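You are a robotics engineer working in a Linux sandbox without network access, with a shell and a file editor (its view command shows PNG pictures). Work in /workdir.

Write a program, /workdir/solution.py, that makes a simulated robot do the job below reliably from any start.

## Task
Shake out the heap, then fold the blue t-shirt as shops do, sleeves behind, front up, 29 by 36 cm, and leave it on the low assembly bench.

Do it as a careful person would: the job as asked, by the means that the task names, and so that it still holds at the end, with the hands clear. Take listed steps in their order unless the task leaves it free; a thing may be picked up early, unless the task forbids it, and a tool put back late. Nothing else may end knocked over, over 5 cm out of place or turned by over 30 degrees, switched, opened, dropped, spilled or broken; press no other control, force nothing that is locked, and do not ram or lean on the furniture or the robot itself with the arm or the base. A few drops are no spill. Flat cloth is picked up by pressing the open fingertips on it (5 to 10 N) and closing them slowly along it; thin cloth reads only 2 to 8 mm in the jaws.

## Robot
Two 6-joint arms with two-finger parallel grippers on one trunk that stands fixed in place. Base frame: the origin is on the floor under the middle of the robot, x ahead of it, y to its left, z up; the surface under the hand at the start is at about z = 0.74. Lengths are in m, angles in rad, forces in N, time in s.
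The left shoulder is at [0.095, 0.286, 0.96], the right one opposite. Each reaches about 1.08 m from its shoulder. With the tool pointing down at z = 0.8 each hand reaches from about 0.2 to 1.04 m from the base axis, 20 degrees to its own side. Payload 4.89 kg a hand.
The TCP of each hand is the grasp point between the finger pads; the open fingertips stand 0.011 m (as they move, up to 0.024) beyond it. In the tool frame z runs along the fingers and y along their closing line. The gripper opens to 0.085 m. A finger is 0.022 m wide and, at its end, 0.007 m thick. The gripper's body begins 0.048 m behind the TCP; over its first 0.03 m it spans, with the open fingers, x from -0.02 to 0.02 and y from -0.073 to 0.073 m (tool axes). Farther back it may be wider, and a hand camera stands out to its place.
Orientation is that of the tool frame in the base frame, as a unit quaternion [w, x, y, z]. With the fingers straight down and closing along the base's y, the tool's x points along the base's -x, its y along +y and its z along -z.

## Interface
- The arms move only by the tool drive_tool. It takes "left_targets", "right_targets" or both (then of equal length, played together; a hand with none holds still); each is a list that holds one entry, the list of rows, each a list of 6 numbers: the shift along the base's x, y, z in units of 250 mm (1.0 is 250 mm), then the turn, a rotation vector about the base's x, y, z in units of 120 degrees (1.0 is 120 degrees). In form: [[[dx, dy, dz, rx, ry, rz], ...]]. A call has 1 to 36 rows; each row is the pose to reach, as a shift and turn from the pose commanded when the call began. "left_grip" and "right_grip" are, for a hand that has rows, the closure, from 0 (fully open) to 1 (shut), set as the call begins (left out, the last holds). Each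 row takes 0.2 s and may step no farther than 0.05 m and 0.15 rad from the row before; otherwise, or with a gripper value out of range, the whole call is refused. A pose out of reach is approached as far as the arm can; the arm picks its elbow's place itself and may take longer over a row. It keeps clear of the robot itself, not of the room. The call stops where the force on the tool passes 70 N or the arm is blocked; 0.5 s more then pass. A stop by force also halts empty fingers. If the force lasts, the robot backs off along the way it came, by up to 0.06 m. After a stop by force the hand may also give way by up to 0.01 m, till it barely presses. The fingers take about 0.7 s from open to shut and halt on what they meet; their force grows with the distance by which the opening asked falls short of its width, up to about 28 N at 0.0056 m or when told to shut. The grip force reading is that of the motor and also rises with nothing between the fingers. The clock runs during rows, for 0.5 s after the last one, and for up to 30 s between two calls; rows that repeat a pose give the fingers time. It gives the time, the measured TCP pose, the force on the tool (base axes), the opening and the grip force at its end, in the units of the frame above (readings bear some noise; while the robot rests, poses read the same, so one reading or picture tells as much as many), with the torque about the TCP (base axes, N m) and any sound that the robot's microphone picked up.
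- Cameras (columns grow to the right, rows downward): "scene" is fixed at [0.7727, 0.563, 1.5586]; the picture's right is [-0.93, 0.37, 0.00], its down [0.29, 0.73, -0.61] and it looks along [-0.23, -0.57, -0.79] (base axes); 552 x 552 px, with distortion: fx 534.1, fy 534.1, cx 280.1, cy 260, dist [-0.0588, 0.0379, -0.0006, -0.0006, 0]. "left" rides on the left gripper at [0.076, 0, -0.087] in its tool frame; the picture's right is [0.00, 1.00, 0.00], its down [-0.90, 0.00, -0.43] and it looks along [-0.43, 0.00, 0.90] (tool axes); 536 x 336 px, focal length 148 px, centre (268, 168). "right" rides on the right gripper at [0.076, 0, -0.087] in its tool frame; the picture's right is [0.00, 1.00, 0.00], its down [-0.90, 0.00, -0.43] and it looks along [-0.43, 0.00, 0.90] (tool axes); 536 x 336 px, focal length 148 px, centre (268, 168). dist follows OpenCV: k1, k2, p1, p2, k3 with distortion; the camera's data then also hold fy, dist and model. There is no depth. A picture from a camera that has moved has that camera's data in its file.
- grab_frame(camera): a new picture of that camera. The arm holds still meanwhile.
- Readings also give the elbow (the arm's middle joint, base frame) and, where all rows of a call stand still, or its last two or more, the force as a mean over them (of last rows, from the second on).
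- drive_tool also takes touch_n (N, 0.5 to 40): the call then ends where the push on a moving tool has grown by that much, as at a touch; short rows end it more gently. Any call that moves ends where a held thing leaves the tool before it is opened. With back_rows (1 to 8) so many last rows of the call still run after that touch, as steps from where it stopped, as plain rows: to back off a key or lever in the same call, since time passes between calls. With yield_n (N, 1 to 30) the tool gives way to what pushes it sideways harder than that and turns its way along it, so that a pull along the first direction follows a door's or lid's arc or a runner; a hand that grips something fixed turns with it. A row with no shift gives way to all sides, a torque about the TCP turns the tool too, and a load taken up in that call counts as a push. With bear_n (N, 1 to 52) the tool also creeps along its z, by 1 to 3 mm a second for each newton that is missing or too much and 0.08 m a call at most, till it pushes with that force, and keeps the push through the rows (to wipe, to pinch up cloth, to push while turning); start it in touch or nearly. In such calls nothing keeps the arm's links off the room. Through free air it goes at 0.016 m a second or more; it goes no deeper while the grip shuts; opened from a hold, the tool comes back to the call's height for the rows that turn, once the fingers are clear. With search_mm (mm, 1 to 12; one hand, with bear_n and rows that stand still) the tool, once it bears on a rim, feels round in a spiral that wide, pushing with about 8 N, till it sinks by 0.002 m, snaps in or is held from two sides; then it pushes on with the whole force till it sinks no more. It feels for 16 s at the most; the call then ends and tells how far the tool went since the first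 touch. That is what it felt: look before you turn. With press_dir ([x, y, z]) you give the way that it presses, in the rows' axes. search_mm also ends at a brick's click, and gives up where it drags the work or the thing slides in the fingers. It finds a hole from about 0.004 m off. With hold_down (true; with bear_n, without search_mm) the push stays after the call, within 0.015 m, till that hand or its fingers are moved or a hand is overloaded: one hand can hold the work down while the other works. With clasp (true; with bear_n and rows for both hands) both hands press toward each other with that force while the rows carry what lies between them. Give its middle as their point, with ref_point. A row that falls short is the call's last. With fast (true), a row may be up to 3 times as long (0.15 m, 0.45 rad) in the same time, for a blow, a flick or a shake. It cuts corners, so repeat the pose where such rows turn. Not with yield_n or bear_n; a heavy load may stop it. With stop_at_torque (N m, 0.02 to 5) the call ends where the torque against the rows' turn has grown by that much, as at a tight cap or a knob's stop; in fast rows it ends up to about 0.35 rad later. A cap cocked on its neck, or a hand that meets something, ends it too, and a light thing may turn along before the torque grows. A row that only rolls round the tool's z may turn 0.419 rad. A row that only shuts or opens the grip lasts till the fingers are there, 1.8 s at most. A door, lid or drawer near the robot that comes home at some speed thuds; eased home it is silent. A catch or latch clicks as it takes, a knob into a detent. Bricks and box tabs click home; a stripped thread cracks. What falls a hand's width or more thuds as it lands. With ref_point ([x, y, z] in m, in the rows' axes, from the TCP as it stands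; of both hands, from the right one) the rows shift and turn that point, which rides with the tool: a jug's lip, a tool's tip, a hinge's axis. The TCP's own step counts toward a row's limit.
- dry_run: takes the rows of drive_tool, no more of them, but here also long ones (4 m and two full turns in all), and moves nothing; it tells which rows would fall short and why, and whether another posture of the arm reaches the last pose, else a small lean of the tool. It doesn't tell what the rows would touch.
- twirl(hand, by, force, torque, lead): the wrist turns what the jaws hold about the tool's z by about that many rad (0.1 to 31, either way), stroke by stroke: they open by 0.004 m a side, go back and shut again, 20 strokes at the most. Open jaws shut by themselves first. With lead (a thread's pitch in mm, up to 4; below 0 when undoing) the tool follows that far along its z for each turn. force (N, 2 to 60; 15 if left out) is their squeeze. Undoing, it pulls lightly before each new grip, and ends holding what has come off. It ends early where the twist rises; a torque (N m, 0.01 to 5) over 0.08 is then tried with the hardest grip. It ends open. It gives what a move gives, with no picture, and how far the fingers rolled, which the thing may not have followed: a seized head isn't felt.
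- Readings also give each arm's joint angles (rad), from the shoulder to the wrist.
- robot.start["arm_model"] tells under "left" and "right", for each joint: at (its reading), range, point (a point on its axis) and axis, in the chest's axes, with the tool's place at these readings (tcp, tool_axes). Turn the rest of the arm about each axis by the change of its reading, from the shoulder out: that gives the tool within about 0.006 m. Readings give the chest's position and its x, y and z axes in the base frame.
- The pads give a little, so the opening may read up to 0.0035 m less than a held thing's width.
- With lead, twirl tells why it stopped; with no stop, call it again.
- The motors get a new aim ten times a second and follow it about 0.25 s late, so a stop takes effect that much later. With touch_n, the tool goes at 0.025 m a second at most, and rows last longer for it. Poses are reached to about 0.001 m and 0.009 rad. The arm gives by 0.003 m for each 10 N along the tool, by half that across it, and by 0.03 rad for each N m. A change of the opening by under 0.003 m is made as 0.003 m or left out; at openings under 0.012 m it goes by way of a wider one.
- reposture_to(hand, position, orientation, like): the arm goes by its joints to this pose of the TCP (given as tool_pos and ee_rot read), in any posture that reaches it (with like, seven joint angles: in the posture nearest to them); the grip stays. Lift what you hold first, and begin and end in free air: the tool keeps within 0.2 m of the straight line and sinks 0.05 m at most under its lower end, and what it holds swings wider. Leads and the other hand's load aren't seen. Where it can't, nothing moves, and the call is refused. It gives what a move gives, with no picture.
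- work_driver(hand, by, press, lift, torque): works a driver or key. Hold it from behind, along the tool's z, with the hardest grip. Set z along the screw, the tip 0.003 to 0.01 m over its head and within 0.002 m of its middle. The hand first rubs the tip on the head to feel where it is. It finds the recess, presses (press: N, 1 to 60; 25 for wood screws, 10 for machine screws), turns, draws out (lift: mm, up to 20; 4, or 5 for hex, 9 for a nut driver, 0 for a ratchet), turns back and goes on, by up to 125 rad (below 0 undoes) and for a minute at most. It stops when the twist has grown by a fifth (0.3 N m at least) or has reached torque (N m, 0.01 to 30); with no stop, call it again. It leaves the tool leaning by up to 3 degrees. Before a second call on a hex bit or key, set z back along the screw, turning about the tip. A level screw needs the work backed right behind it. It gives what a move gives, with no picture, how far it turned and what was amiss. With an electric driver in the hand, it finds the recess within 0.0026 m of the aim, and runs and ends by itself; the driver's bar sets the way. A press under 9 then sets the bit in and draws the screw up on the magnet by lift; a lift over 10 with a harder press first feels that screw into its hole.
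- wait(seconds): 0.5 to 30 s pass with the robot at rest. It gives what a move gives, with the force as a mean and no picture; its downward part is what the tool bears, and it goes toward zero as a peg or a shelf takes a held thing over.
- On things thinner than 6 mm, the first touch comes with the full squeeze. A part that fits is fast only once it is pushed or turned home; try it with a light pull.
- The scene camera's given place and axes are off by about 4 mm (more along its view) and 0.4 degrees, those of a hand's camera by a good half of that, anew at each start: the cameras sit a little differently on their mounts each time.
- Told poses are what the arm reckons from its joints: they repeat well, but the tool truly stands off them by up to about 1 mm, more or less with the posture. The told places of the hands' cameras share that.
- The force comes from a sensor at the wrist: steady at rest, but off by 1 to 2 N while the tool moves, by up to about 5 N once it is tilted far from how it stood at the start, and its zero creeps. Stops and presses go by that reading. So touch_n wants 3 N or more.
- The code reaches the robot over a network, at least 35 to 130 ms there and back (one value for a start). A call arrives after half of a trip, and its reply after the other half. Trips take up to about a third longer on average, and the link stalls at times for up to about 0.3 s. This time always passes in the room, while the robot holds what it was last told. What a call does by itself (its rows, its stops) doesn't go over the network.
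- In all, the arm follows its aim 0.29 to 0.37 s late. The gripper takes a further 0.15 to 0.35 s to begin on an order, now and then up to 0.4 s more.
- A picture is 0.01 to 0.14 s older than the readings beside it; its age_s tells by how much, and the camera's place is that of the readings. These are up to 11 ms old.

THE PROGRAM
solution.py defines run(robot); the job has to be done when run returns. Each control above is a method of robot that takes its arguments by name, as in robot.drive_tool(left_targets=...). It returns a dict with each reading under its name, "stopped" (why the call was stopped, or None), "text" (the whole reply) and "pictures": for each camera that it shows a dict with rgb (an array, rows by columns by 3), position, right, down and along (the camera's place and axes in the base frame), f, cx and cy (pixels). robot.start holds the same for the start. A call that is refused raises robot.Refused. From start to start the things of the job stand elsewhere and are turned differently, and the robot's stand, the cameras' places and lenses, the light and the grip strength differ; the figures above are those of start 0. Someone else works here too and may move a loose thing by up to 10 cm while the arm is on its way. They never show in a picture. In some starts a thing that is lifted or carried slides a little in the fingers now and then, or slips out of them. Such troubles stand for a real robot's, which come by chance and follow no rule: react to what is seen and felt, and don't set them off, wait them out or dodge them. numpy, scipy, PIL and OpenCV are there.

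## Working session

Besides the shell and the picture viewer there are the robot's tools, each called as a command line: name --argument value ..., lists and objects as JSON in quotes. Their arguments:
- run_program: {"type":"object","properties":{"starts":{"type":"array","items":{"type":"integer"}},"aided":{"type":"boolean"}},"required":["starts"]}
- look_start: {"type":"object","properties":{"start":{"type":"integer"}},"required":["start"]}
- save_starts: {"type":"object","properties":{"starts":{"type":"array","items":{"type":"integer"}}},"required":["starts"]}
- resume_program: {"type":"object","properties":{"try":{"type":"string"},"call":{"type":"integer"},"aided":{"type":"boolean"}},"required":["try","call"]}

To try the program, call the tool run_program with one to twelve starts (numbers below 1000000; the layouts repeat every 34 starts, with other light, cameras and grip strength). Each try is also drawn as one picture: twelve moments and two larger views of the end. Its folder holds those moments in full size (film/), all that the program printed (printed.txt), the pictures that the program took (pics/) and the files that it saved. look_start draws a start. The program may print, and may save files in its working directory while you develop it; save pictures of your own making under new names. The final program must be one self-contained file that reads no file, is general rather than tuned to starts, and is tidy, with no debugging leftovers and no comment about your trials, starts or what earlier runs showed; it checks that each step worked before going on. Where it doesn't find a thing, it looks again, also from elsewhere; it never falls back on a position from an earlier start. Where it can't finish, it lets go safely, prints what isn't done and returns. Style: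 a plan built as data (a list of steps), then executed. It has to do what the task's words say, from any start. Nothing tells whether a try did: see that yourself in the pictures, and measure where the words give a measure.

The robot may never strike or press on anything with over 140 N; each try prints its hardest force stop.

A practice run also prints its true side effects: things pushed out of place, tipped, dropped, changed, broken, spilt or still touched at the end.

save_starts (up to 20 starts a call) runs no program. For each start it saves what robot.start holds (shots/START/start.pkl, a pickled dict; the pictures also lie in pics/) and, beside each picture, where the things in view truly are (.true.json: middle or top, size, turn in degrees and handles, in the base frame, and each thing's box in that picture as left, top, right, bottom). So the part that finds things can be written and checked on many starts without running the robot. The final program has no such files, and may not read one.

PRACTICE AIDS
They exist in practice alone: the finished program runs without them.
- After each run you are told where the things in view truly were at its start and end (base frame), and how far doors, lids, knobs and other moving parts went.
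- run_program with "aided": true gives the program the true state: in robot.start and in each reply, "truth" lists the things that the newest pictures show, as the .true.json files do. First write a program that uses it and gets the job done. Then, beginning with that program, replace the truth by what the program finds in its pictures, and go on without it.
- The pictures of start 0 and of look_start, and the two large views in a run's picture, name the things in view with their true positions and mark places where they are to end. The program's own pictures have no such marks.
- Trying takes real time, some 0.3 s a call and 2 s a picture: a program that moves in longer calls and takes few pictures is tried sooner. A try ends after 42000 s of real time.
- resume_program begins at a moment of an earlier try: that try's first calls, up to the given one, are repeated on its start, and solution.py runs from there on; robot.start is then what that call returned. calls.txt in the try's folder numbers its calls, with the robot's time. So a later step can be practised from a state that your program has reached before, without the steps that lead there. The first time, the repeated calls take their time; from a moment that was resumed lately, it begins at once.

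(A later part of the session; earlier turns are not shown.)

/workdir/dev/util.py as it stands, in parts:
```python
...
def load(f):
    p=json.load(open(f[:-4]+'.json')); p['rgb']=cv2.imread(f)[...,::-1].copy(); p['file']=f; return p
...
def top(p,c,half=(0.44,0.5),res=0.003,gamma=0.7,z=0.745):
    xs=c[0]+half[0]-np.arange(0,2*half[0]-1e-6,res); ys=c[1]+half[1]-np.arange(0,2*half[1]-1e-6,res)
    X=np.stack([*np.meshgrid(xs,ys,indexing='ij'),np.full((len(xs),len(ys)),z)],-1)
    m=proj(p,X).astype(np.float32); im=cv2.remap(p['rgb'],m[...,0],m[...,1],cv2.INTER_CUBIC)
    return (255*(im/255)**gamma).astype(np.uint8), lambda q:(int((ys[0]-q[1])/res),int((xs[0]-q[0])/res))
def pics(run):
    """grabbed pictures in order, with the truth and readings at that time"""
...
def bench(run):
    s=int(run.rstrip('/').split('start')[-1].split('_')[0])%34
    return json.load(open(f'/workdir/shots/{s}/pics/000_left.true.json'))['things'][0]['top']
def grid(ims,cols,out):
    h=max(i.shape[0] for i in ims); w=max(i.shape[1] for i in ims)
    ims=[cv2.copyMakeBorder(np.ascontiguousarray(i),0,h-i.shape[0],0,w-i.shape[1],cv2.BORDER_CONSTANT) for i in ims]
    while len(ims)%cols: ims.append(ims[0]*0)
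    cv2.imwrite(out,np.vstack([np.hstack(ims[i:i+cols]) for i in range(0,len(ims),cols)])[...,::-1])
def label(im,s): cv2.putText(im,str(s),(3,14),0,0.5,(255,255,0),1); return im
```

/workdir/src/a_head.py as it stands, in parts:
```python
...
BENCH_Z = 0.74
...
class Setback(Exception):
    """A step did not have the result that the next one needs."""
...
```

View /workdir/v/a.png

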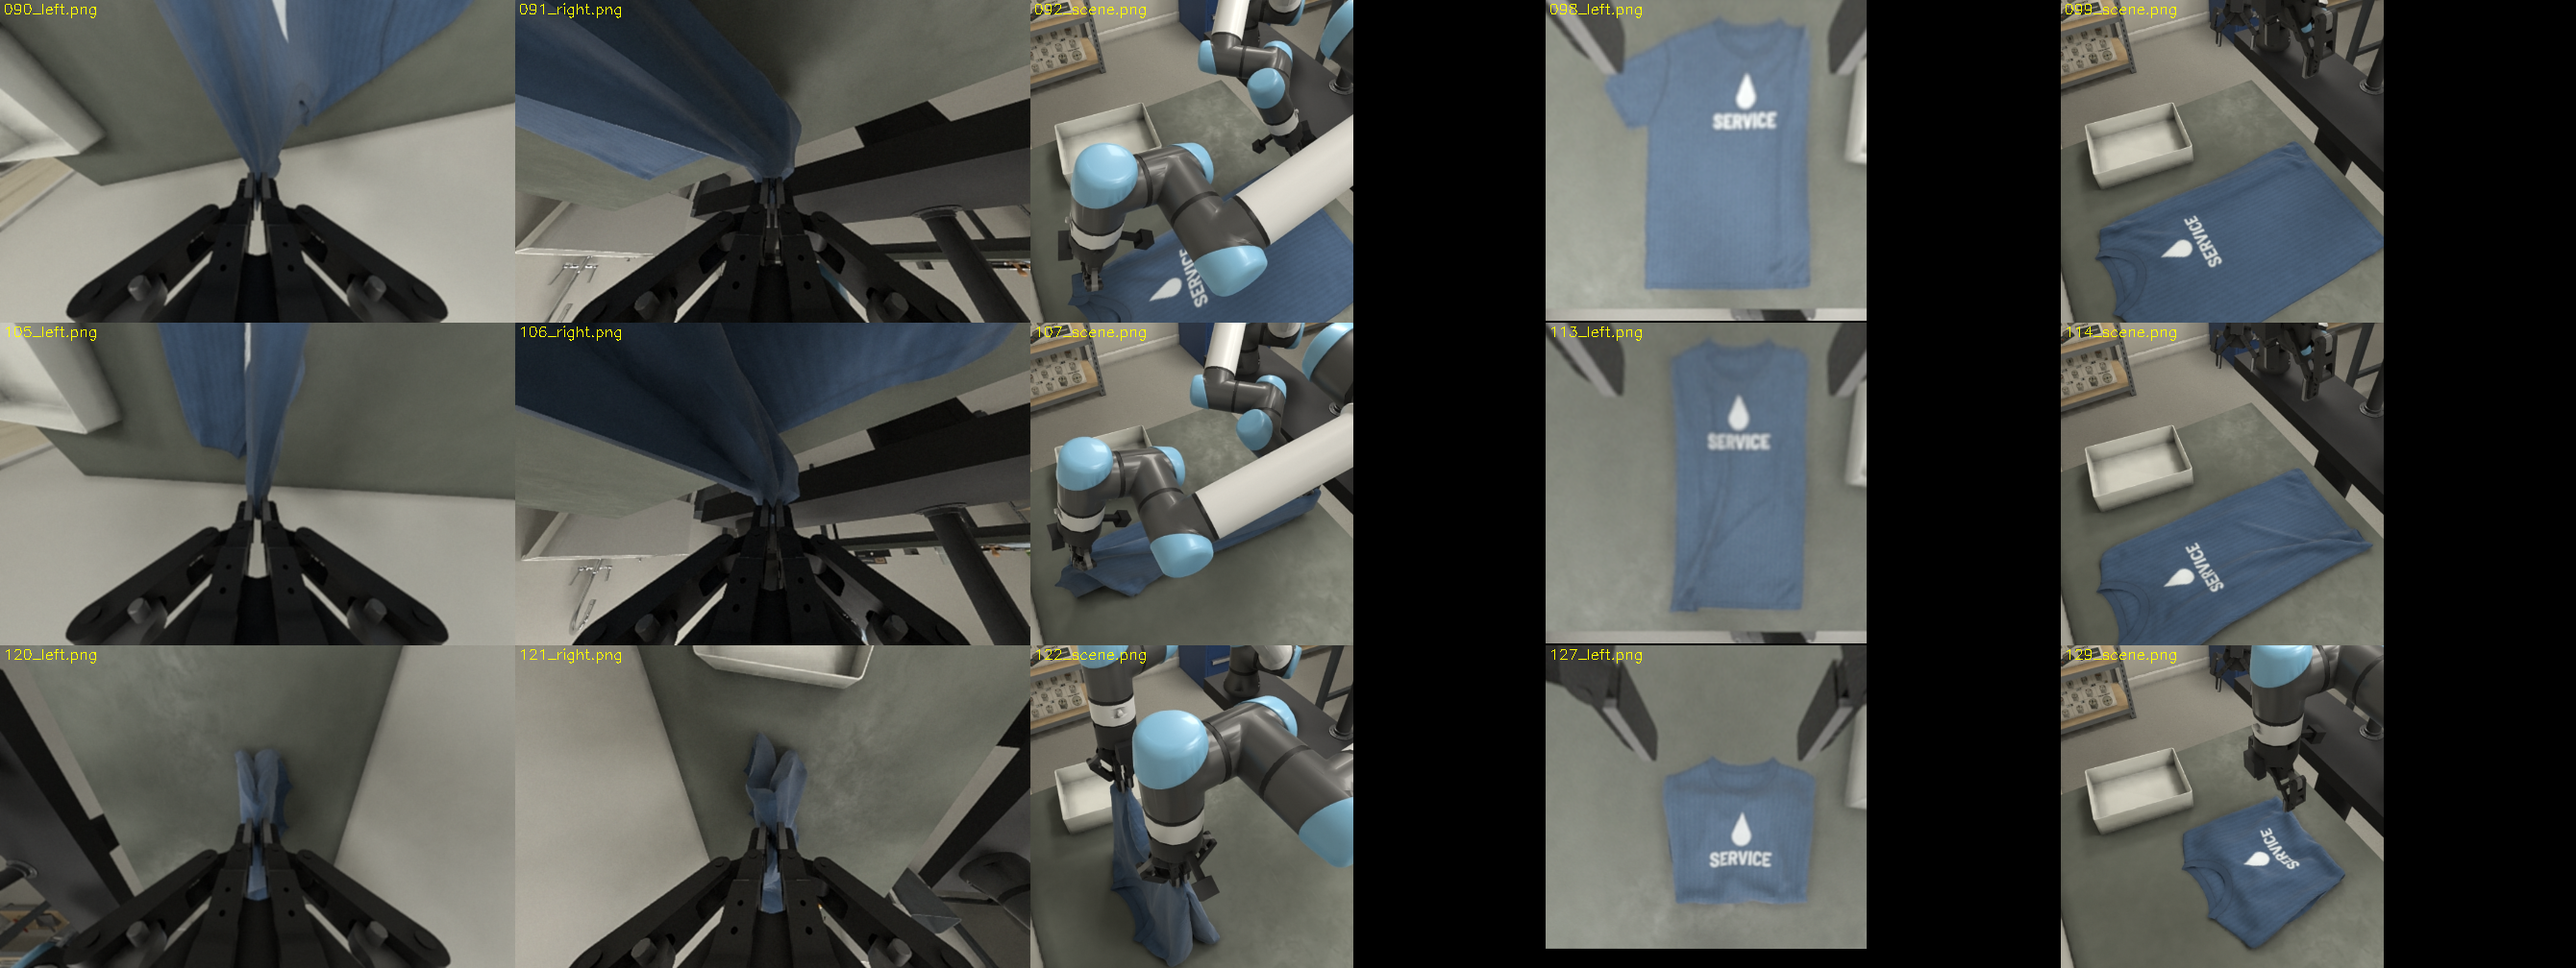

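View /workdir/runs/009_start13/film.png

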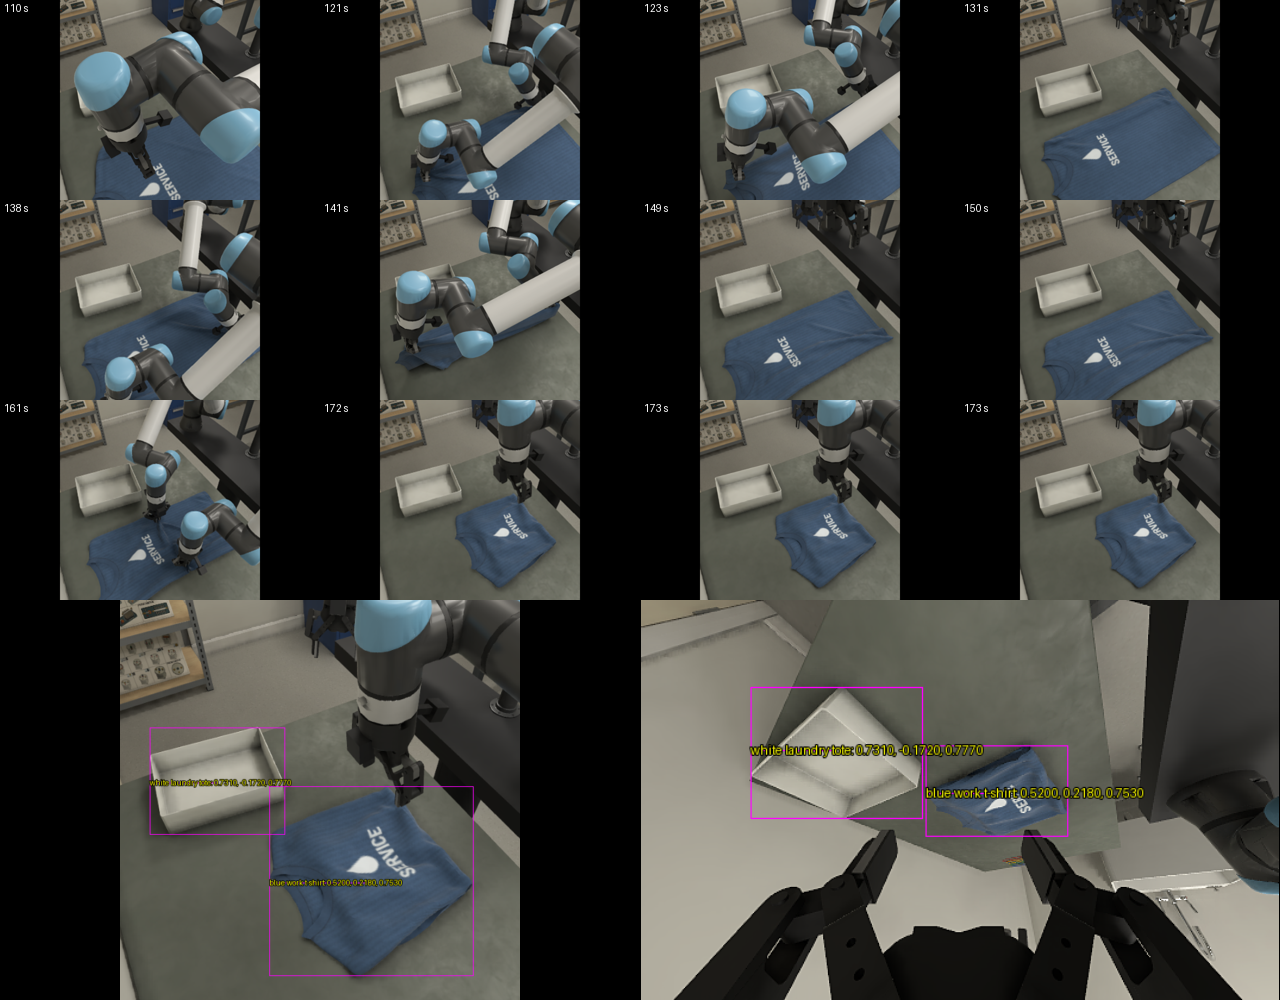

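```bash
cd /workdir; cat > dev/v9.py <<'E'
import sys; sys.path.insert(0,'dev')
from util import *
ims=[]
for f,c,half,z in (('084_left',(0.62,0.3),(0.42,0.36),0.745),('098_left',(0.62,0.3),(0.42,0.36),0.745),('113_left',(0.62,0.3),(0.42,0.36),0.748),('127_left',(0.62,0.3),(0.42,0.36),0.755)):
    p=load(f'runs/009_start13/pics/{f}.png'); im,px=top(p,c,half,0.0015,z=z); im=np.ascontiguousarray(im)
    for x in np.arange(0.2,1.05,0.1):
        cv2.line(im,px((x,-0.06)),px((x,0.66)),(255,255,0),1); cv2.putText(im,f'{x:.1f}',px((x,0.66)),0,0.4,(255,0,0))
    for y in np.arange(0,0.7,0.1):
        cv2.line(im,px((0.2,y)),px((1.04,y)),(255,255,0),1); cv2.putText(im,f'{y:.1f}',px((0.21,y)),0,0.4,(255,0,0))
    ims.append(im)
grid(ims,4,'v/a.png')
E
python3 dev/v9.py; cat runs/009_start13/printed.txt; python3 - <<'E'
import pickle
r=pickle.load(open('/workdir/runs/009_start13/rec.pkl','rb'))
for t in r[-1][3]['truth']: print(t)
print(r[-3][3]['text'])
E
```

```text
{'name': 'low assembly bench', 'top': [0.635, 0.33, 0.74], 'size': [1.26, 0.8], 'yaw': -90.0}
{'name': 'blue work t-shirt', 'centre': [0.52, 0.218, 0.753], 'corners': [[0.364, 0.371, 0.76], [0.365, 0.053, 0.763], [0.673, 0.028, 0.744], [0.673, 0.4, 0.75]], 'top_z': 0.777, 'own_corners': [[0.631, 0.335, 0.755], [0.635, 0.093, 0.742], [0.601, 0.143, 0.759], [0.602, 0.278, 0.745]], 'lies_open': 0.35, 'neck': [0.704, 0.207, 0.742]}
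{'name': 'white laundry tote', 'centre': [0.731, -0.172, 0.777], 'size': [0.29, 0.212, 0.075], 'yaw': 172.0, 'tilt': 0, 'foot_top_z': [0.74, 0.815]}
time_s: 172.3
left_tool_pos: [0.5504, 0.2496, 1.0891]
left_ee_rot: [-0.051, 0.0, 0.999, -0.002]
left_force: [-0.5, 0.7, -0.5]
left_torque: [-0.09, -0.03, 0.05]
left_gripper_width: 0.0851
left_gripper_force: 0.2
left_joint angles: [0.068, 0.086, 0.0, 1.595, 1.578, 1.56, 0.068]
left_elbow: [0.0961, 0.411, 1.383]
right_tool_pos: [0.3999, -0.1504, 1.04]
right_ee_rot: [0.224, -0.424, 0.871, 0.107]
right_force: [-2.2, -0.5, -0.9]
right_torque: [0.09, -0.32, -0.11]
right_gripper_width: 0.0851
right_gripper_force: 0.1
right_joint angles: [0.157, -0.407, 0.0, 2.332, 2.311, 1.239, -0.682]
right_elbow: [-0.1071, -0.4401, 1.35]
left joints allow a turn about the tool's z of: [2.967, -2.967]
right joints allow a turn about the tool's z of: [3.665, -2.269]
chest position: [0.0, -0.0001, 0.96]
chest axes: [[1.0, -0.0002, 0.0001], [0.0002, 1.0, 0.0001], [-0.0001, -0.0001, 1.0]]
```

View /workdir/v/a.png

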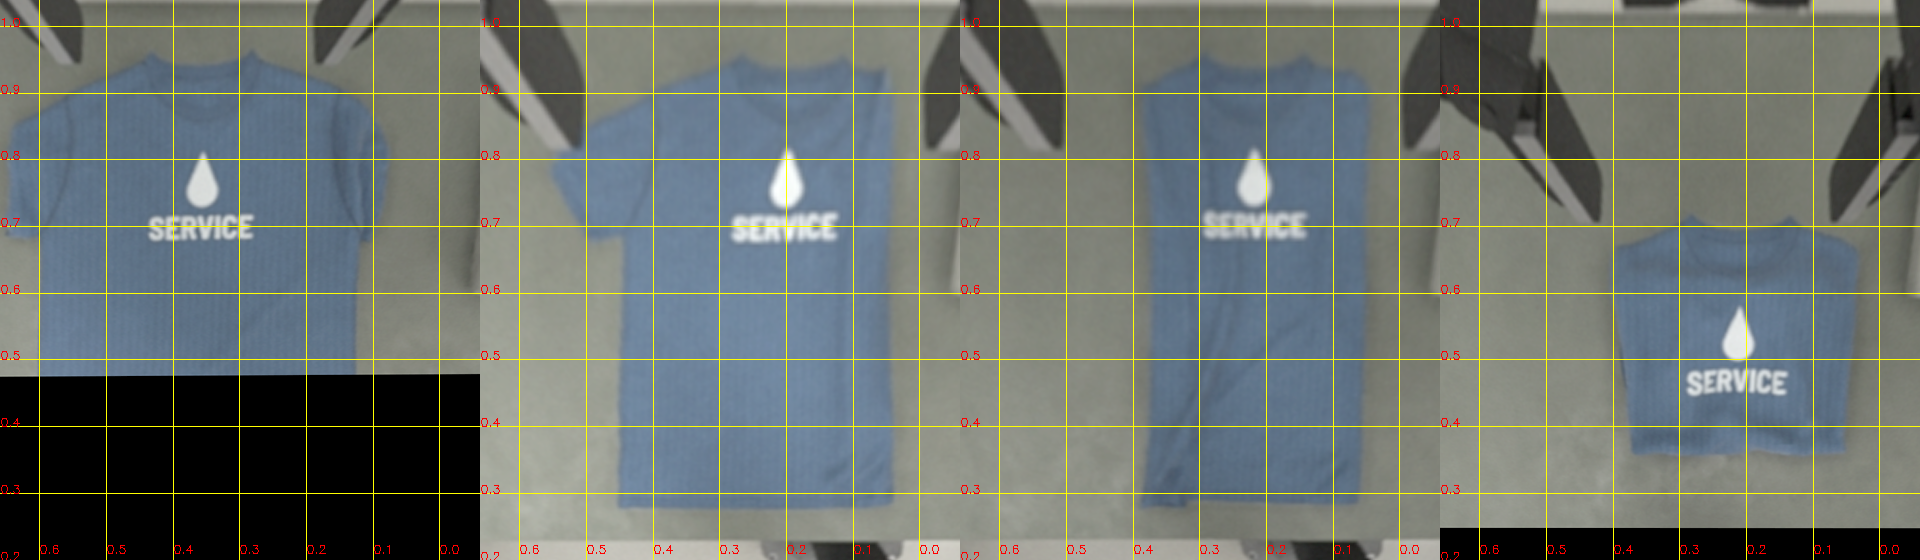

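```bash
cd /workdir; cat dev/v5.py; cat dev/mock0.py; sed -n 1,30p dev/feas.py; cat > dev/v10.py <<'E'
import sys; sys.path.insert(0,'dev')
from util import *
runs=sorted(glob.glob('runs/005_start*'),key=lambda r:int(r.split('start')[1]))
rows=[]
for r in runs:
    P=[p for p in pics(r) if p['cam']=='left' and p['st']['left_gripper_width']>0.08]
    b=bench(r)
    print(r,[p['n'] for p in P])
    ims=[label(top(p,(b[0],b[1]),(0.44,0.55),0.0045)[0].copy(),f"{r.split('start')[1]}:{p['n']}") for p in P[:4]]
    while len(ims)<4: ims.append(ims[0]*0)
    rows+=ims
grid(rows,8,'v/a.png')
E
python3 dev/v10.py
```

```text
import sys; sys.path.insert(0,'dev'); from util import *
ims=[]
for grp in ([0,9,17,21,22,1],[32,13,15,18,23,4]):
  for n in (28,44,60):
    for s in grp:
        run=f'runs/005_start{s}'; p=[p for p in pics(run) if p['n']==n][0]; b=bench(run)
        im,f=top(p,(b[0],b[1]+0.04),res=0.0031)
        t=p['truth']
        for i,q in enumerate(t['own_corners']+[t['neck']]): cv2.circle(im,f(q),2,[(255,0,0),(255,0,0),(0,255,0),(0,255,0),(255,255,0)][i],-1)
        ims.append(label(im,f"{s} {t['lies_open']}"))
grid(ims,6,'v/a.png')
import sys,pickle,json,numpy as np,os,time
sys.path.insert(0,'/workdir'); import solution as S
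from scipy.spatial.transform import Rotation as Ro
class M:
    class Refused(Exception): pass
    def __init__(s,n):
        s.start=pickle.load(open(f'/workdir/shots/{n}/start.pkl','rb')); s.start['truth']=json.load(open(f'/workdir/shots/{n}/pics/000_left.true.json'))['things']; s.st=dict(s.start); s.k=0
    def grab_frame(s,camera):
        s.k+=1
        if s.k>3: s.st['truth'][1]['own_corners']=[[.4,.15,.74],[.4,.55,.74],[.8,.05,.74],[.8,.65,.74]]
        return s.st
    def drive_tool(s,**k):
        st=s.st=dict(s.st); PP={}
        for h in S.HANDS:
            if h+'_targets' not in k: continue
            rows=np.array(k[h+'_targets'][0]); p0=np.array(st[h+'_tool_pos']); r0=Ro.from_quat(np.roll(st[h+'_ee_rot'],-1)); p,r=p0,r0; m=3 if k.get('fast') else 1
            for row in rows:
                p1=p0+row[:3]*.25; r1=Ro.from_rotvec(row[3:]*S.ROW_TURN)*r0
                assert np.linalg.norm(p1-p)<=.05*m and (r1*r.inv()).magnitude()<=.15*m
                PP.setdefault(h,[]).append((p1,r1))
                p,r=p1,r1
            st[h+'_tool_pos']=p.tolist(); st[h+'_ee_rot']=np.roll(r.as_quat(),1).tolist()
            if h+'_grip' in k: st[h+'_gripper_width']=max(.004,.085*(1-k[h+'_grip']))
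        for i in range(len(rows)):
            q={h:PP[h][i] if h in PP else (np.array(st[h+'_tool_pos']),Ro.from_quat(np.roll(st[h+'_ee_rot'],-1))) for h in S.HANDS}
            o={h:S.postures(h,*q[h]) for h in S.HANDS}
            c=(np.linalg.norm(o['left'][1][0][:,None]-o['right'][1][0],axis=-1)-S.ARM_RADII[:,None]-S.ARM_RADII).min()
            if c<0.015 or not all(v[0][0] for v in o.values()): print('bad',round(st['time_s'],1),i,round(c,3),[(q[h][0].round(2),o[h][0][0]) for h in q])
        if os.environ.get('V'): print(round(st['time_s'],1),{h:' '.join('%.1f'%np.arccos(-r.as_matrix()[2,2].clip(-1,1)) for p,r in v) for h,v in PP.items()})
        st['time_s']+=len(rows)*.2+.7
        return st
os.chdir('/tmp')
for n in map(int,sys.argv[1:]):
    t=time.time(); m=M(n); S.run(m); print(n,m.st['time_s'],time.time()-t)
import sys,json,numpy as np; sys.path.insert(0,'.'); import solution as S
from scipy.spatial.transform import Rotation as Ro
def layouts():
    out=[]
    for s in range(34):
        T={t['name']:t for f in ('left','right','scene') for t in json.load(open(f'/workdir/shots/{s}/pics/000_{f}.true.json'))['things']}
        b=T['low assembly bench']['top']; t=T['white laundry tote']; a=np.radians(t['yaw'])
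        e,f=S.toward(a),S.toward(a+np.pi/2); C=np.array([t['centre'][:2]+i*.145*e+j*.106*f for i in np.linspace(-1,1,7) for j in np.linspace(-1,1,5)])
        out.append(dict(s=s,x0=b[0]-.4,yb=b[1]+.45,tote=C,ya=C[:,1].max()))
    return out
def nrm(v): return v/np.linalg.norm(v,axis=-1,keepdims=True)
def chains(hand,p,Z):
    m=np.array([1,S.SIDE[hand],1.]); z=Z*m; tcp=(p-S.ARM_BASE[hand])*m; w=tcp-.2422*z
    rad=np.hypot(w[:,0],w[:,1]); pan=np.arctan2(w[:,1],w[:,0])+np.arcsin(np.minimum(.1335/rad,1))
    ah=np.c_[np.cos(pan),np.sin(pan),0*pan]; sd=np.c_[-np.sin(pan),np.cos(pan),0*pan]
    link=nrm((z*ah).sum(1)[:,None]*S.UP-z[:,2:]*ah); fe=w-.0999*link+.1335*sd; span=np.linalg.norm(fe,axis=1)
    ok=(rad>.27)&(w[:,0]+.06>.25)&(abs((z*sd).sum(1))<.92)&(span>.19)&(span<.803)
    sl=np.arctan2(fe[:,2],(fe*ah).sum(1))+np.arccos(np.clip((.425**2+span**2-.3922**2)/(.85*span),-1,1))
    el=.425*(np.cos(sl)[:,None]*ah+np.sin(sl)[:,None]*S.UP); o=.1335*sd
    P=[-.04*sd,-1.15*o]+[t*el-o for t in np.linspace(.15,.9,6)]+[el-1.07*o,el]+[el+(fe-el)*t for t in (.25,.5,.75,1)]+[fe-o/2,w-.0999*link,w+.02*z,w+.08*z,tcp-.12*z,tcp-.06*z]
    return ok,np.stack(P,1)*m+S.ARM_BASE[hand]
RAD=np.array([.09,.09]+[.057]*6+[.107,.107]+[.05]*4+[.041,.041,.045,.041,.047,.05])
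def cands(maxlean,step=0.1):
    g=np.array([(a,b) for a in np.arange(-1.5,1.51,step) for b in np.arange(-1.5,1.51,step) if np.hypot(a,b)<=maxlean+1e-6]); l=np.hypot(*g.T); o=np.argsort(l); g,l=g[o],l[o]
    return l,np.c_[g*np.sinc(l/np.pi)[:,None],-np.cos(l)]
lR,ZR=cands(1.5); lL,ZL=cands(0.6,0.15)
def solve(pl,pr,mg=0.02):
    okl,cl=chains('left',pl,ZL); okr,cr=chains('right',pr,ZR)
    if not okl.any() or not okr.any(): return 9,9,None
    best=(9,9,None)
runs/005_start0 [2, 28, 44, 60, 63, 65]
runs/005_start1 [2, 28, 44, 60, 63, 65]
runs/005_start4 [2, 28, 44, 60, 63, 65]
runs/005_start9 [2, 28, 44, 60, 63, 65]
runs/005_start13 [2, 28, 44, 60, 63, 65]
runs/005_start15 [2, 28, 44, 60, 63, 65]
runs/005_start17 [2, 28, 44, 60, 63, 65]
runs/005_start18 [2, 28, 44, 60, 63, 65]
runs/005_start21 [2, 28, 44, 60, 63, 65]
runs/005_start22 [2, 28, 44, 60, 63, 65]
runs/005_start23 [2, 28, 44, 60, 63, 65]
runs/005_start32 [2, 28, 44, 60, 63, 65]
```

View /workdir/v/a.png

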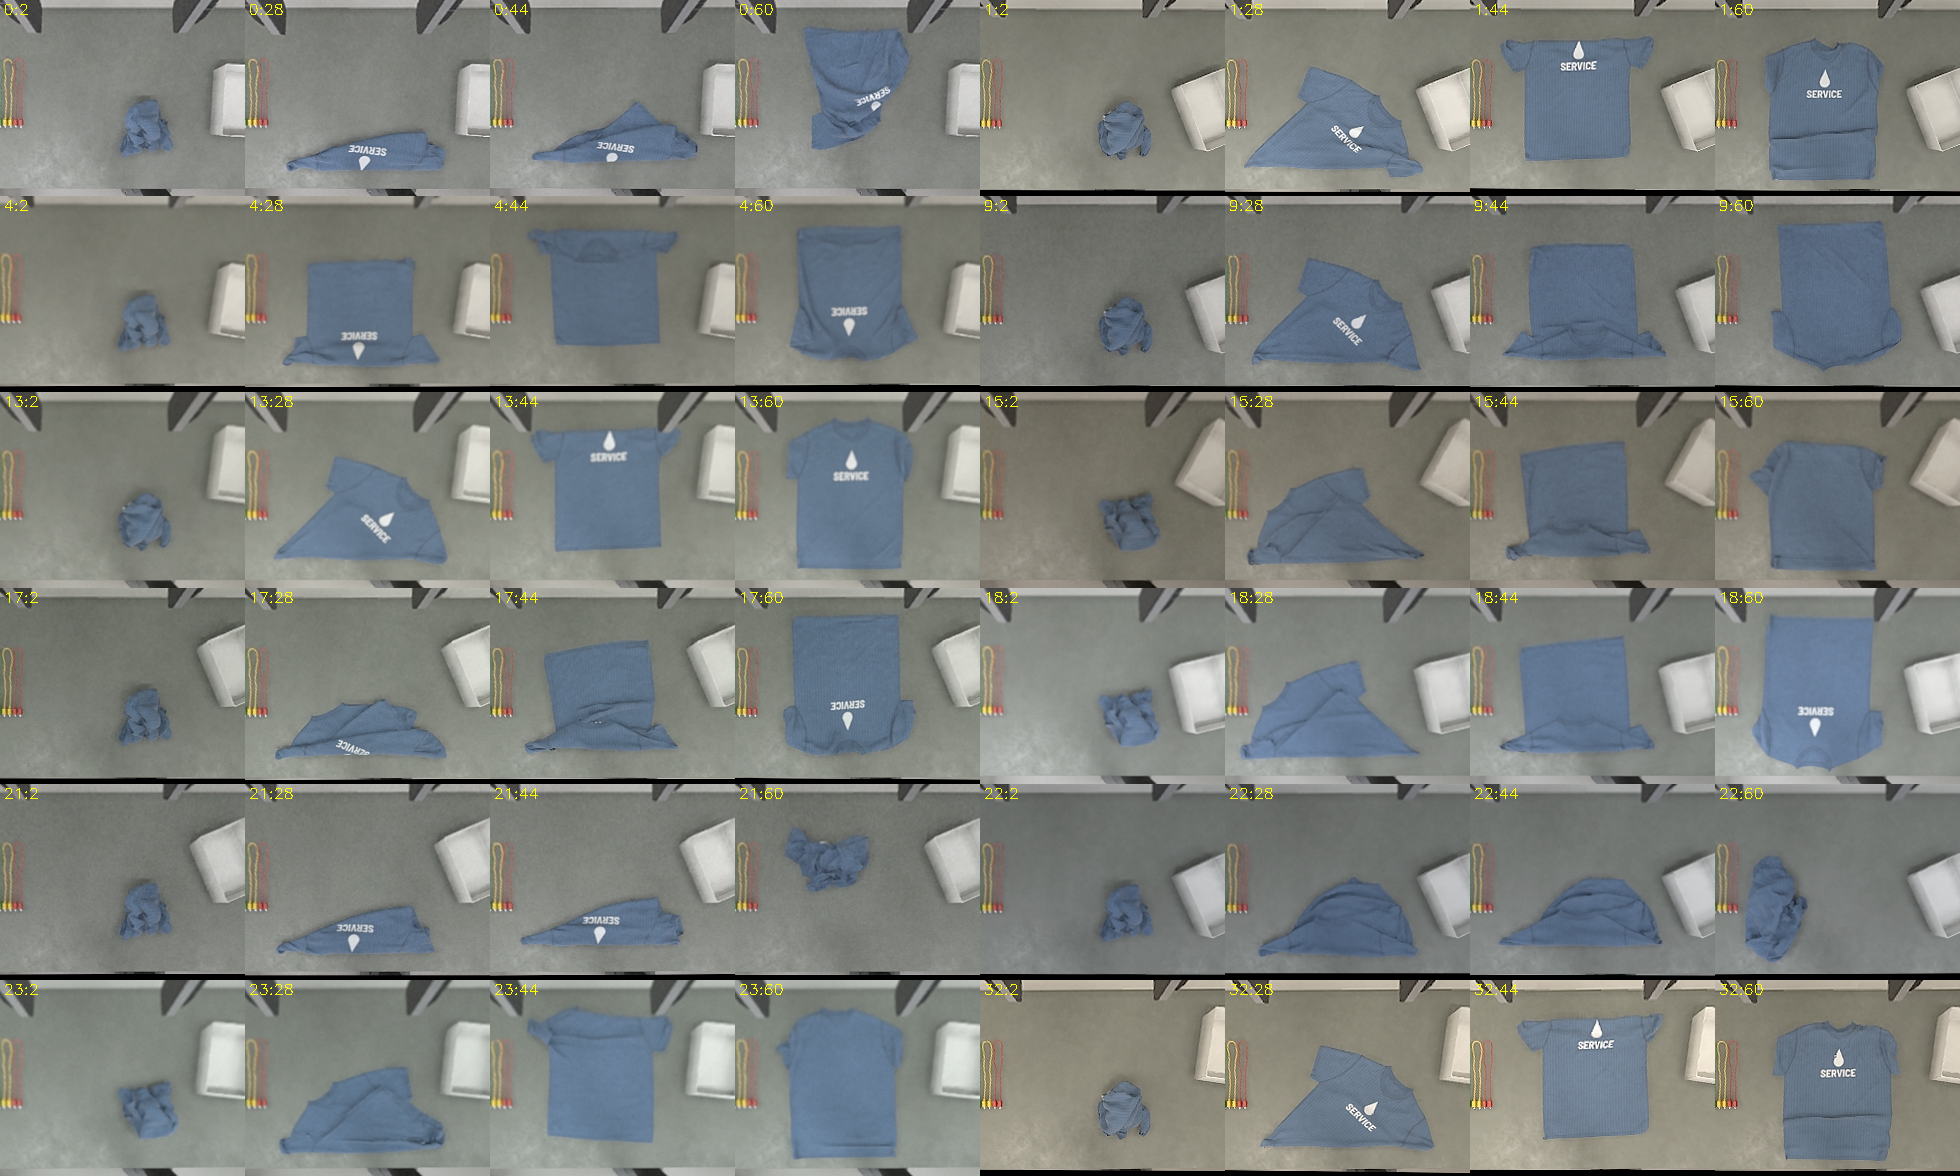

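```bash
cd /workdir; grep -h "gap" runs/005_start{0,1,4,9,13,15,17,18,21,22,23,32}/log.txt | awk '{printf "%.3f ",$3} NR%3==0{print ""}'; cat > dev/v11.py <<'E'
import sys; sys.path.insert(0,'dev')
from util import *
ims=[]
for n in (2,12):
  for s in (0,21,1,32,15,18,4,9,17,22,23,13):
    r=f'runs/005_start{s}'; p=[p for p in pics(r) if p['n']==n][0]; t=p['truth']
    c=t['centre'] if n==2 else np.array(t['own_corners'])[np.argmin(np.array(t['own_corners'])[:,1])]+[0,0.1,0]
    im,f=top(p,c,(0.2,0.2),0.00135); im=im.copy()
    for i,q in enumerate(t['own_corners']): cv2.circle(im,f(q),2,[(255,0,0),(255,0,0),(0,255,0),(0,255,0)][i],-1)
    ims.append(label(im,f"{s}"))
print(p['position'],p['st']['left_tool_pos'])
p=[p for p in pics(r) if p['n']==2][0];print(p['position'],p['st']['left_tool_pos'],p['along'],p['f'],p['cx'],p['cy'],p.keys())
grid(ims,6,'v/a.png')
E
python3 dev/v11.py
```

```text
0.683 0.653 0.436 
0.760 0.656 0.444 
0.698 0.653 0.451 
0.767 0.697 0.443 
0.739 0.632 0.459 
0.775 0.617 0.450 
0.725 0.658 0.459 
0.791 0.680 0.459 
0.689 0.662 0.337 
0.669 0.673 0.461 
0.679 0.627 0.449 
0.736 0.622 0.442 
[0.4438, -0.0255, 1.0903] [0.5052, 0.642, 1.2008]
[0.5294, 0.4109, 1.4541] [0.5953, 0.4117, 1.3601] [0.3397, 0.0006, -0.9405] 148.5 268.0 168.0 dict_keys(['position', 'right', 'down', 'along', 'f', 'cx', 'cy', 'age_s', 'rgb', 'file', 'n', 'cam', 'st', 'truth'])
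```

View /workdir/v/a.png

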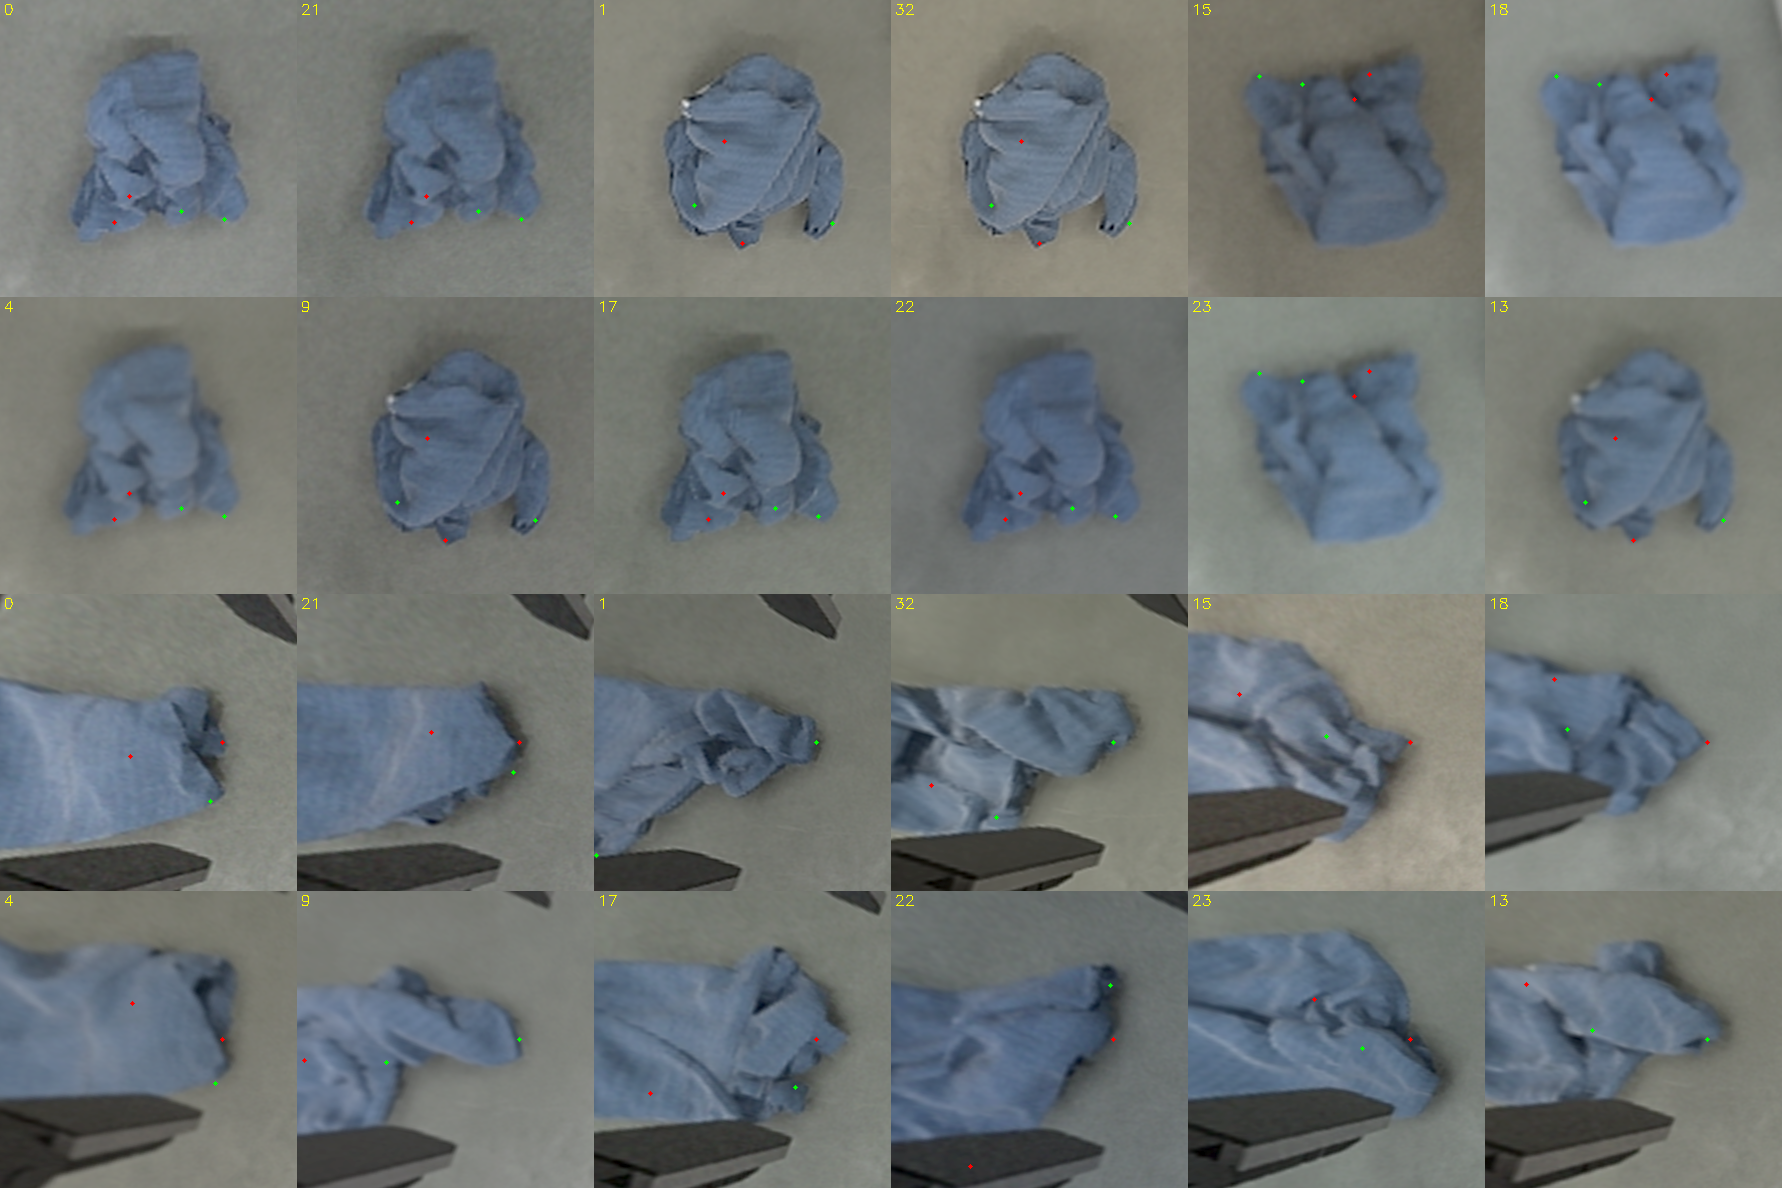

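```bash
cd /workdir; cat > src/d_view.py <<'E'
# ---------------------------------------------------------------- seeing the bench

CELL = 0.004
GRID = np.stack(np.meshgrid(np.arange(0.1, 1.25, CELL), np.arange(-0.6, 1.3, CELL), indexing="ij"), axis=-1)
BENCH_DEPTH = 0.8
OWN_FINGERS = np.array([(20, 336), (114, 229), (170, 222), (201, 183), (227, 183), (220, 232), (212, 252), (323, 252),
                        (315, 232), (309, 183), (335, 183), (365, 222), (421, 229), (516, 336)], np.int32)


def onto_bench(pictures, height=0.005):
    """Hand camera pictures as one view of GRID from above: its colours, and where it has any."""
    colours, seen = np.zeros(GRID.shape[:2] + (3,), np.float32), np.zeros(GRID.shape[:2], bool)
    for picture in pictures:
        rays = np.dstack([GRID, np.full(seen.shape, BENCH_Z + height)]) - picture["position"]
        depth = np.maximum(rays @ picture["along"], 1e-3)
        column, row = ((picture[centre] - 0.5 + picture["f"] * (rays @ picture[axis]) / depth).astype(np.float32)
                       for centre, axis in (("cx", "right"), ("cy", "down")))
        free = cv2.fillPoly(np.ones(picture["rgb"].shape[:2], np.float32), [OWN_FINGERS], 0)
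        fresh = (cv2.remap(free, column, row, cv2.INTER_LINEAR) > 0.99) & ~seen
        colours[fresh] = cv2.remap(picture["rgb"].astype(np.float32), column, row, cv2.INTER_LINEAR)[fresh]
        seen |= fresh
    return colours, seen


def within(x_range, y_range):
    return np.all((GRID > [x_range[0], y_range[0]]) & (GRID < [x_range[1], y_range[1]]), axis=-1)


def largest(mask, counted=True):
    """The connected part of a mask that has the most counted cells."""
    labels, _ = ndimage.label(mask)
    sizes = np.bincount(labels[mask & counted], minlength=1)
    return mask & (labels == np.argmax(sizes))


@dataclass
class Lane:
    """The free stretch of the bench: the x of its near edge and the y of the nearest things to the right and left."""
    near: float
    right: float
    left: float

    def at(self, ahead, aside):
        """The place so far from the near edge and from the right bound."""
        return np.array([self.near + ahead, self.right + aside])

    def contains(self, xy, margin):
        x, y = np.moveaxis(xy, -1, 0)
        return ((x > self.near + 0.01) & (x < self.near + BENCH_DEPTH - 0.08)
                & (y > self.right + margin) & (y < self.left - margin))


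class View:
    """What hand camera pictures show on the bench: the cloth, its white print and the free lane."""

    def __init__(self, pictures):
        colours, self.seen = onto_bench(pictures)
        red, green, blue = np.moveaxis(np.log(cv2.GaussianBlur(colours, (0, 0), 0.7) + 6), -1, 0)
        middle = self.seen & within((0.36, 0.95), (-0.1, 0.8))
        if not middle.any():
            raise Setback("the bench is not in view")
        plain = middle & (blue - red < np.percentile((blue - red)[middle], 15) + 0.15)
        self.blueness, self.greenness, self.brightness = (
            channel - np.median(channel[plain]) for channel in (blue - red, green - (red + blue) / 2, green))
        bluish = ndimage.binary_opening(self.seen & (self.blueness > 0.22), np.ones((3, 3)))
        pale = self.seen & (self.brightness > 0.25)
        cloth = largest(bluish, middle)
        self.cloth = ndimage.binary_fill_holes(cloth | (pale & ndimage.binary_closing(cloth, np.ones((17, 17)))))
        self.print = GRID[self.cloth & pale]
        self.cells = GRID[self.cloth]
        self.area = len(self.cells) * CELL ** 2

    def shows_all_cloth(self):
        return self.area > 0.02 and self.seen[ndimage.binary_dilation(self.cloth, iterations=2)].all()

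    def outline(self):
        contours, _ = cv2.findContours(self.cloth.astype(np.uint8), cv2.RETR_EXTERNAL, cv2.CHAIN_APPROX_NONE)
        columns, rows = max(contours, key=len)[:, 0].T
        return GRID[rows, columns]

    def lane(self):
        xs, ys = GRID[:, 0, 0], GRID[0, :, 1]
        bare = self.seen & ~ndimage.binary_dilation(self.cloth, iterations=4)
        middle = np.clip(self.cells[:, 1].mean(), 0.2, 0.5)
        steps = np.abs(self.brightness[3:] - self.brightness[:-3]) > 0.15
        counted = (bare & within((0.15, 0.45), (middle - 0.45, middle + 0.45)))
        counted = ndimage.binary_erosion(counted, iterations=3)[3:]
        share = np.sum(steps & counted, axis=1) / np.maximum(np.sum(counted, axis=1), 40)
        if share.max() < 0.5:
            raise Setback("the edge of the bench is not in view")
        near = xs[np.flatnonzero(share > 0.7 * share.max())[-1]] + CELL / 2
        odd = (np.abs(self.blueness) > 0.2) | (np.abs(self.greenness) > 0.1) | (self.brightness > 0.33)
        odd &= ndimage.binary_erosion(bare, iterations=2) & within((near + 0.03, near + BENCH_DEPTH - 0.06), (-1, 2))
        taken = ys[np.sum(odd, axis=0) >= 3]
        return Lane(near, max(taken[taken < middle], default=middle - 0.5),
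                    min(taken[taken > middle], default=middle + 0.5))


E
cat src/*.py > /tmp/lib.py; cat > dev/p1.py <<'E'
import sys,time; sys.path[:0]=['dev','/tmp','.']
from util import *
import lib as S
import json
def lay(s):
    s%=34
    T={t['name']:t for f in ('left','right','scene') for t in json.load(open(f'/workdir/shots/{s}/pics/000_{f}.true.json'))['things']}
    b=T['low assembly bench']['top']; t=T['white laundry tote']; a=np.radians(t['yaw'])
    return b[0]-.4, t['centre'][1]+.145*abs(np.sin(a))+.106*abs(np.cos(a)), b[1]+.45
def show(v,ps,L=None):
    c,_=S.onto_bench(ps); im=(255*(c/255)**.7).astype(np.uint8)
    o=v.cloth&~S.ndimage.binary_erosion(v.cloth); im[o]=(255,255,0)
    im[v.cloth&(v.brightness>.25)]=(255,0,255)
    odd=((np.abs(v.blueness) > 0.2) | (np.abs(v.greenness) > 0.1) | (v.brightness > 0.33))&~v.cloth&v.seen
    im[odd,0]=255
    if L:
        im[int((L.near-.1)/S.CELL)]=(0,255,0)
        for y in (L.right,L.left): im[:,int((y+.6)/S.CELL)]=(0,255,0)
    return np.ascontiguousarray(im[::-1,::-1])
if __name__=='__main__':
  ims=[]
  for s in (0,1,4,9,13,15,17,18,21,22,23,32):
    out=[]
    for p in pics(f'runs/005_start{s}'):
        if p['n'] in (2,28,44,60):
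            t=time.time(); v=S.View([p]); L=v.lane(); dt=time.time()-t
            out.append('%s %.3f %.4f %d|'%((np.array([L.near,L.right,L.left])-lay(s)).round(3),v.area,len(v.print)*16e-6,v.shows_all_cloth()))
            if p['n'] in (2,60): ims.append(label(show(v,[p],L)[20:,40:-60].copy(),s))
    print(s,*out,round(dt,2))
  grid(ims,6,'v/a.png')
E
python3 dev/p1.py
```

```text
0 [-0.065 -0.031 -0.398] 0.042 0.0000 1| [-0.065 -0.027 -0.39 ] 0.086 0.0066 1| [-0.065 -0.031 -0.394] 0.105 0.0058 1| [-0.009 -0.031 -0.222] 0.182 0.0053 0| 0.04
1 [-0.011 -0.03  -0.198] 0.044 0.0000 1| [-0.015 -0.026 -0.214] 0.217 0.0061 1| [-0.007 -0.026 -0.186] 0.279 0.0072 1| [-0.011 -0.026 -0.114] 0.298 0.0071 1| 0.05
4 [-0.007 -0.019 -0.196] 0.042 0.0000 1| [-0.011 -0.015 -0.208] 0.247 0.0078 1| [-0.007 -0.019 -0.068] 0.264 0.0000 1| [-0.003 -0.019 -0.196] 0.288 0.0084 0| 0.05
9 [-0.007 -0.036 -0.082] 0.045 0.0000 1| [-0.007 -0.032 -0.078] 0.230 0.0075 1| [-0.011 -0.032 -0.082] 0.268 0.0000 1| [-0.007 -0.036 -0.006] 0.318 0.0000 0| 0.05
13 [-0.009 -0.029 -0.192] 0.044 0.0000 1| [-0.009 -0.025 -0.204] 0.228 0.0081 1| [-0.009 -0.033 -0.004] 0.267 0.0085 0| [-0.009 -0.029 -0.004] 0.322 0.0083 0| 0.05
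15 [-0.061 -0.032 -0.284] 0.051 0.0000 1| [-0.061 -0.032 -0.32 ] 0.205 0.0000 1| [-0.065 -0.032 -0.36 ] 0.246 0.0000 1| [-0.061 -0.028 -0.356] 0.284 0.0000 1| 0.04
17 [-0.011 -0.03  -0.082] 0.042 0.0000 1| [-0.015 -0.03  -0.002] 0.129 0.0029 1| [-0.011 -0.03  -0.07 ] 0.233 0.0000 1| [-0.011 -0.034 -0.074] 0.313 0.0071 0| 0.04
18 [-0.061 -0.026 -0.38 ] 0.051 0.0000 1| [-0.005 -0.022 -0.228] 0.207 0.0000 1| [-0.005 -0.018 -0.232] 0.254 0.0000 0| [-0.005 -0.026 -0.196] 0.326 0.0085 0| 0.05
21 [-0.007 -0.028 -0.078] 0.041 0.0000 1| [-0.015 -0.028 -0.006] 0.099 0.0066 1| [-0.011 -0.024 -0.074] 0.100 0.0065 1| [-0.011 -0.024 -0.002] 0.069 0.0000 1| 0.05
22 [-0.011 -0.04  -0.078] 0.042 0.0000 1| [-0.003 -0.036 -0.014] 0.157 0.0000 1| [-0.011 -0.032 -0.078] 0.145 0.0000 1| [-0.007 -0.032 -0.002] 0.093 0.0000 1| 0.05
23 [-0.005 -0.024 -0.076] 0.050 0.0000 1| [-0.009 -0.024  0.   ] 0.195 0.0000 1| [-0.065  0.096 -0.256] 0.281 0.0000 0| [-0.009 -0.028  0.   ] 0.316 0.0000 0| 0.05
32 [-0.011 -0.016 -0.182] 0.044 0.0000 1| [-0.019 -0.012 -0.186] 0.222 0.0065 1| [-0.007 -0.02  -0.002] 0.271 0.0062 1| [-0.011 -0.02  -0.082] 0.302 0.0068 1| 0.05
```

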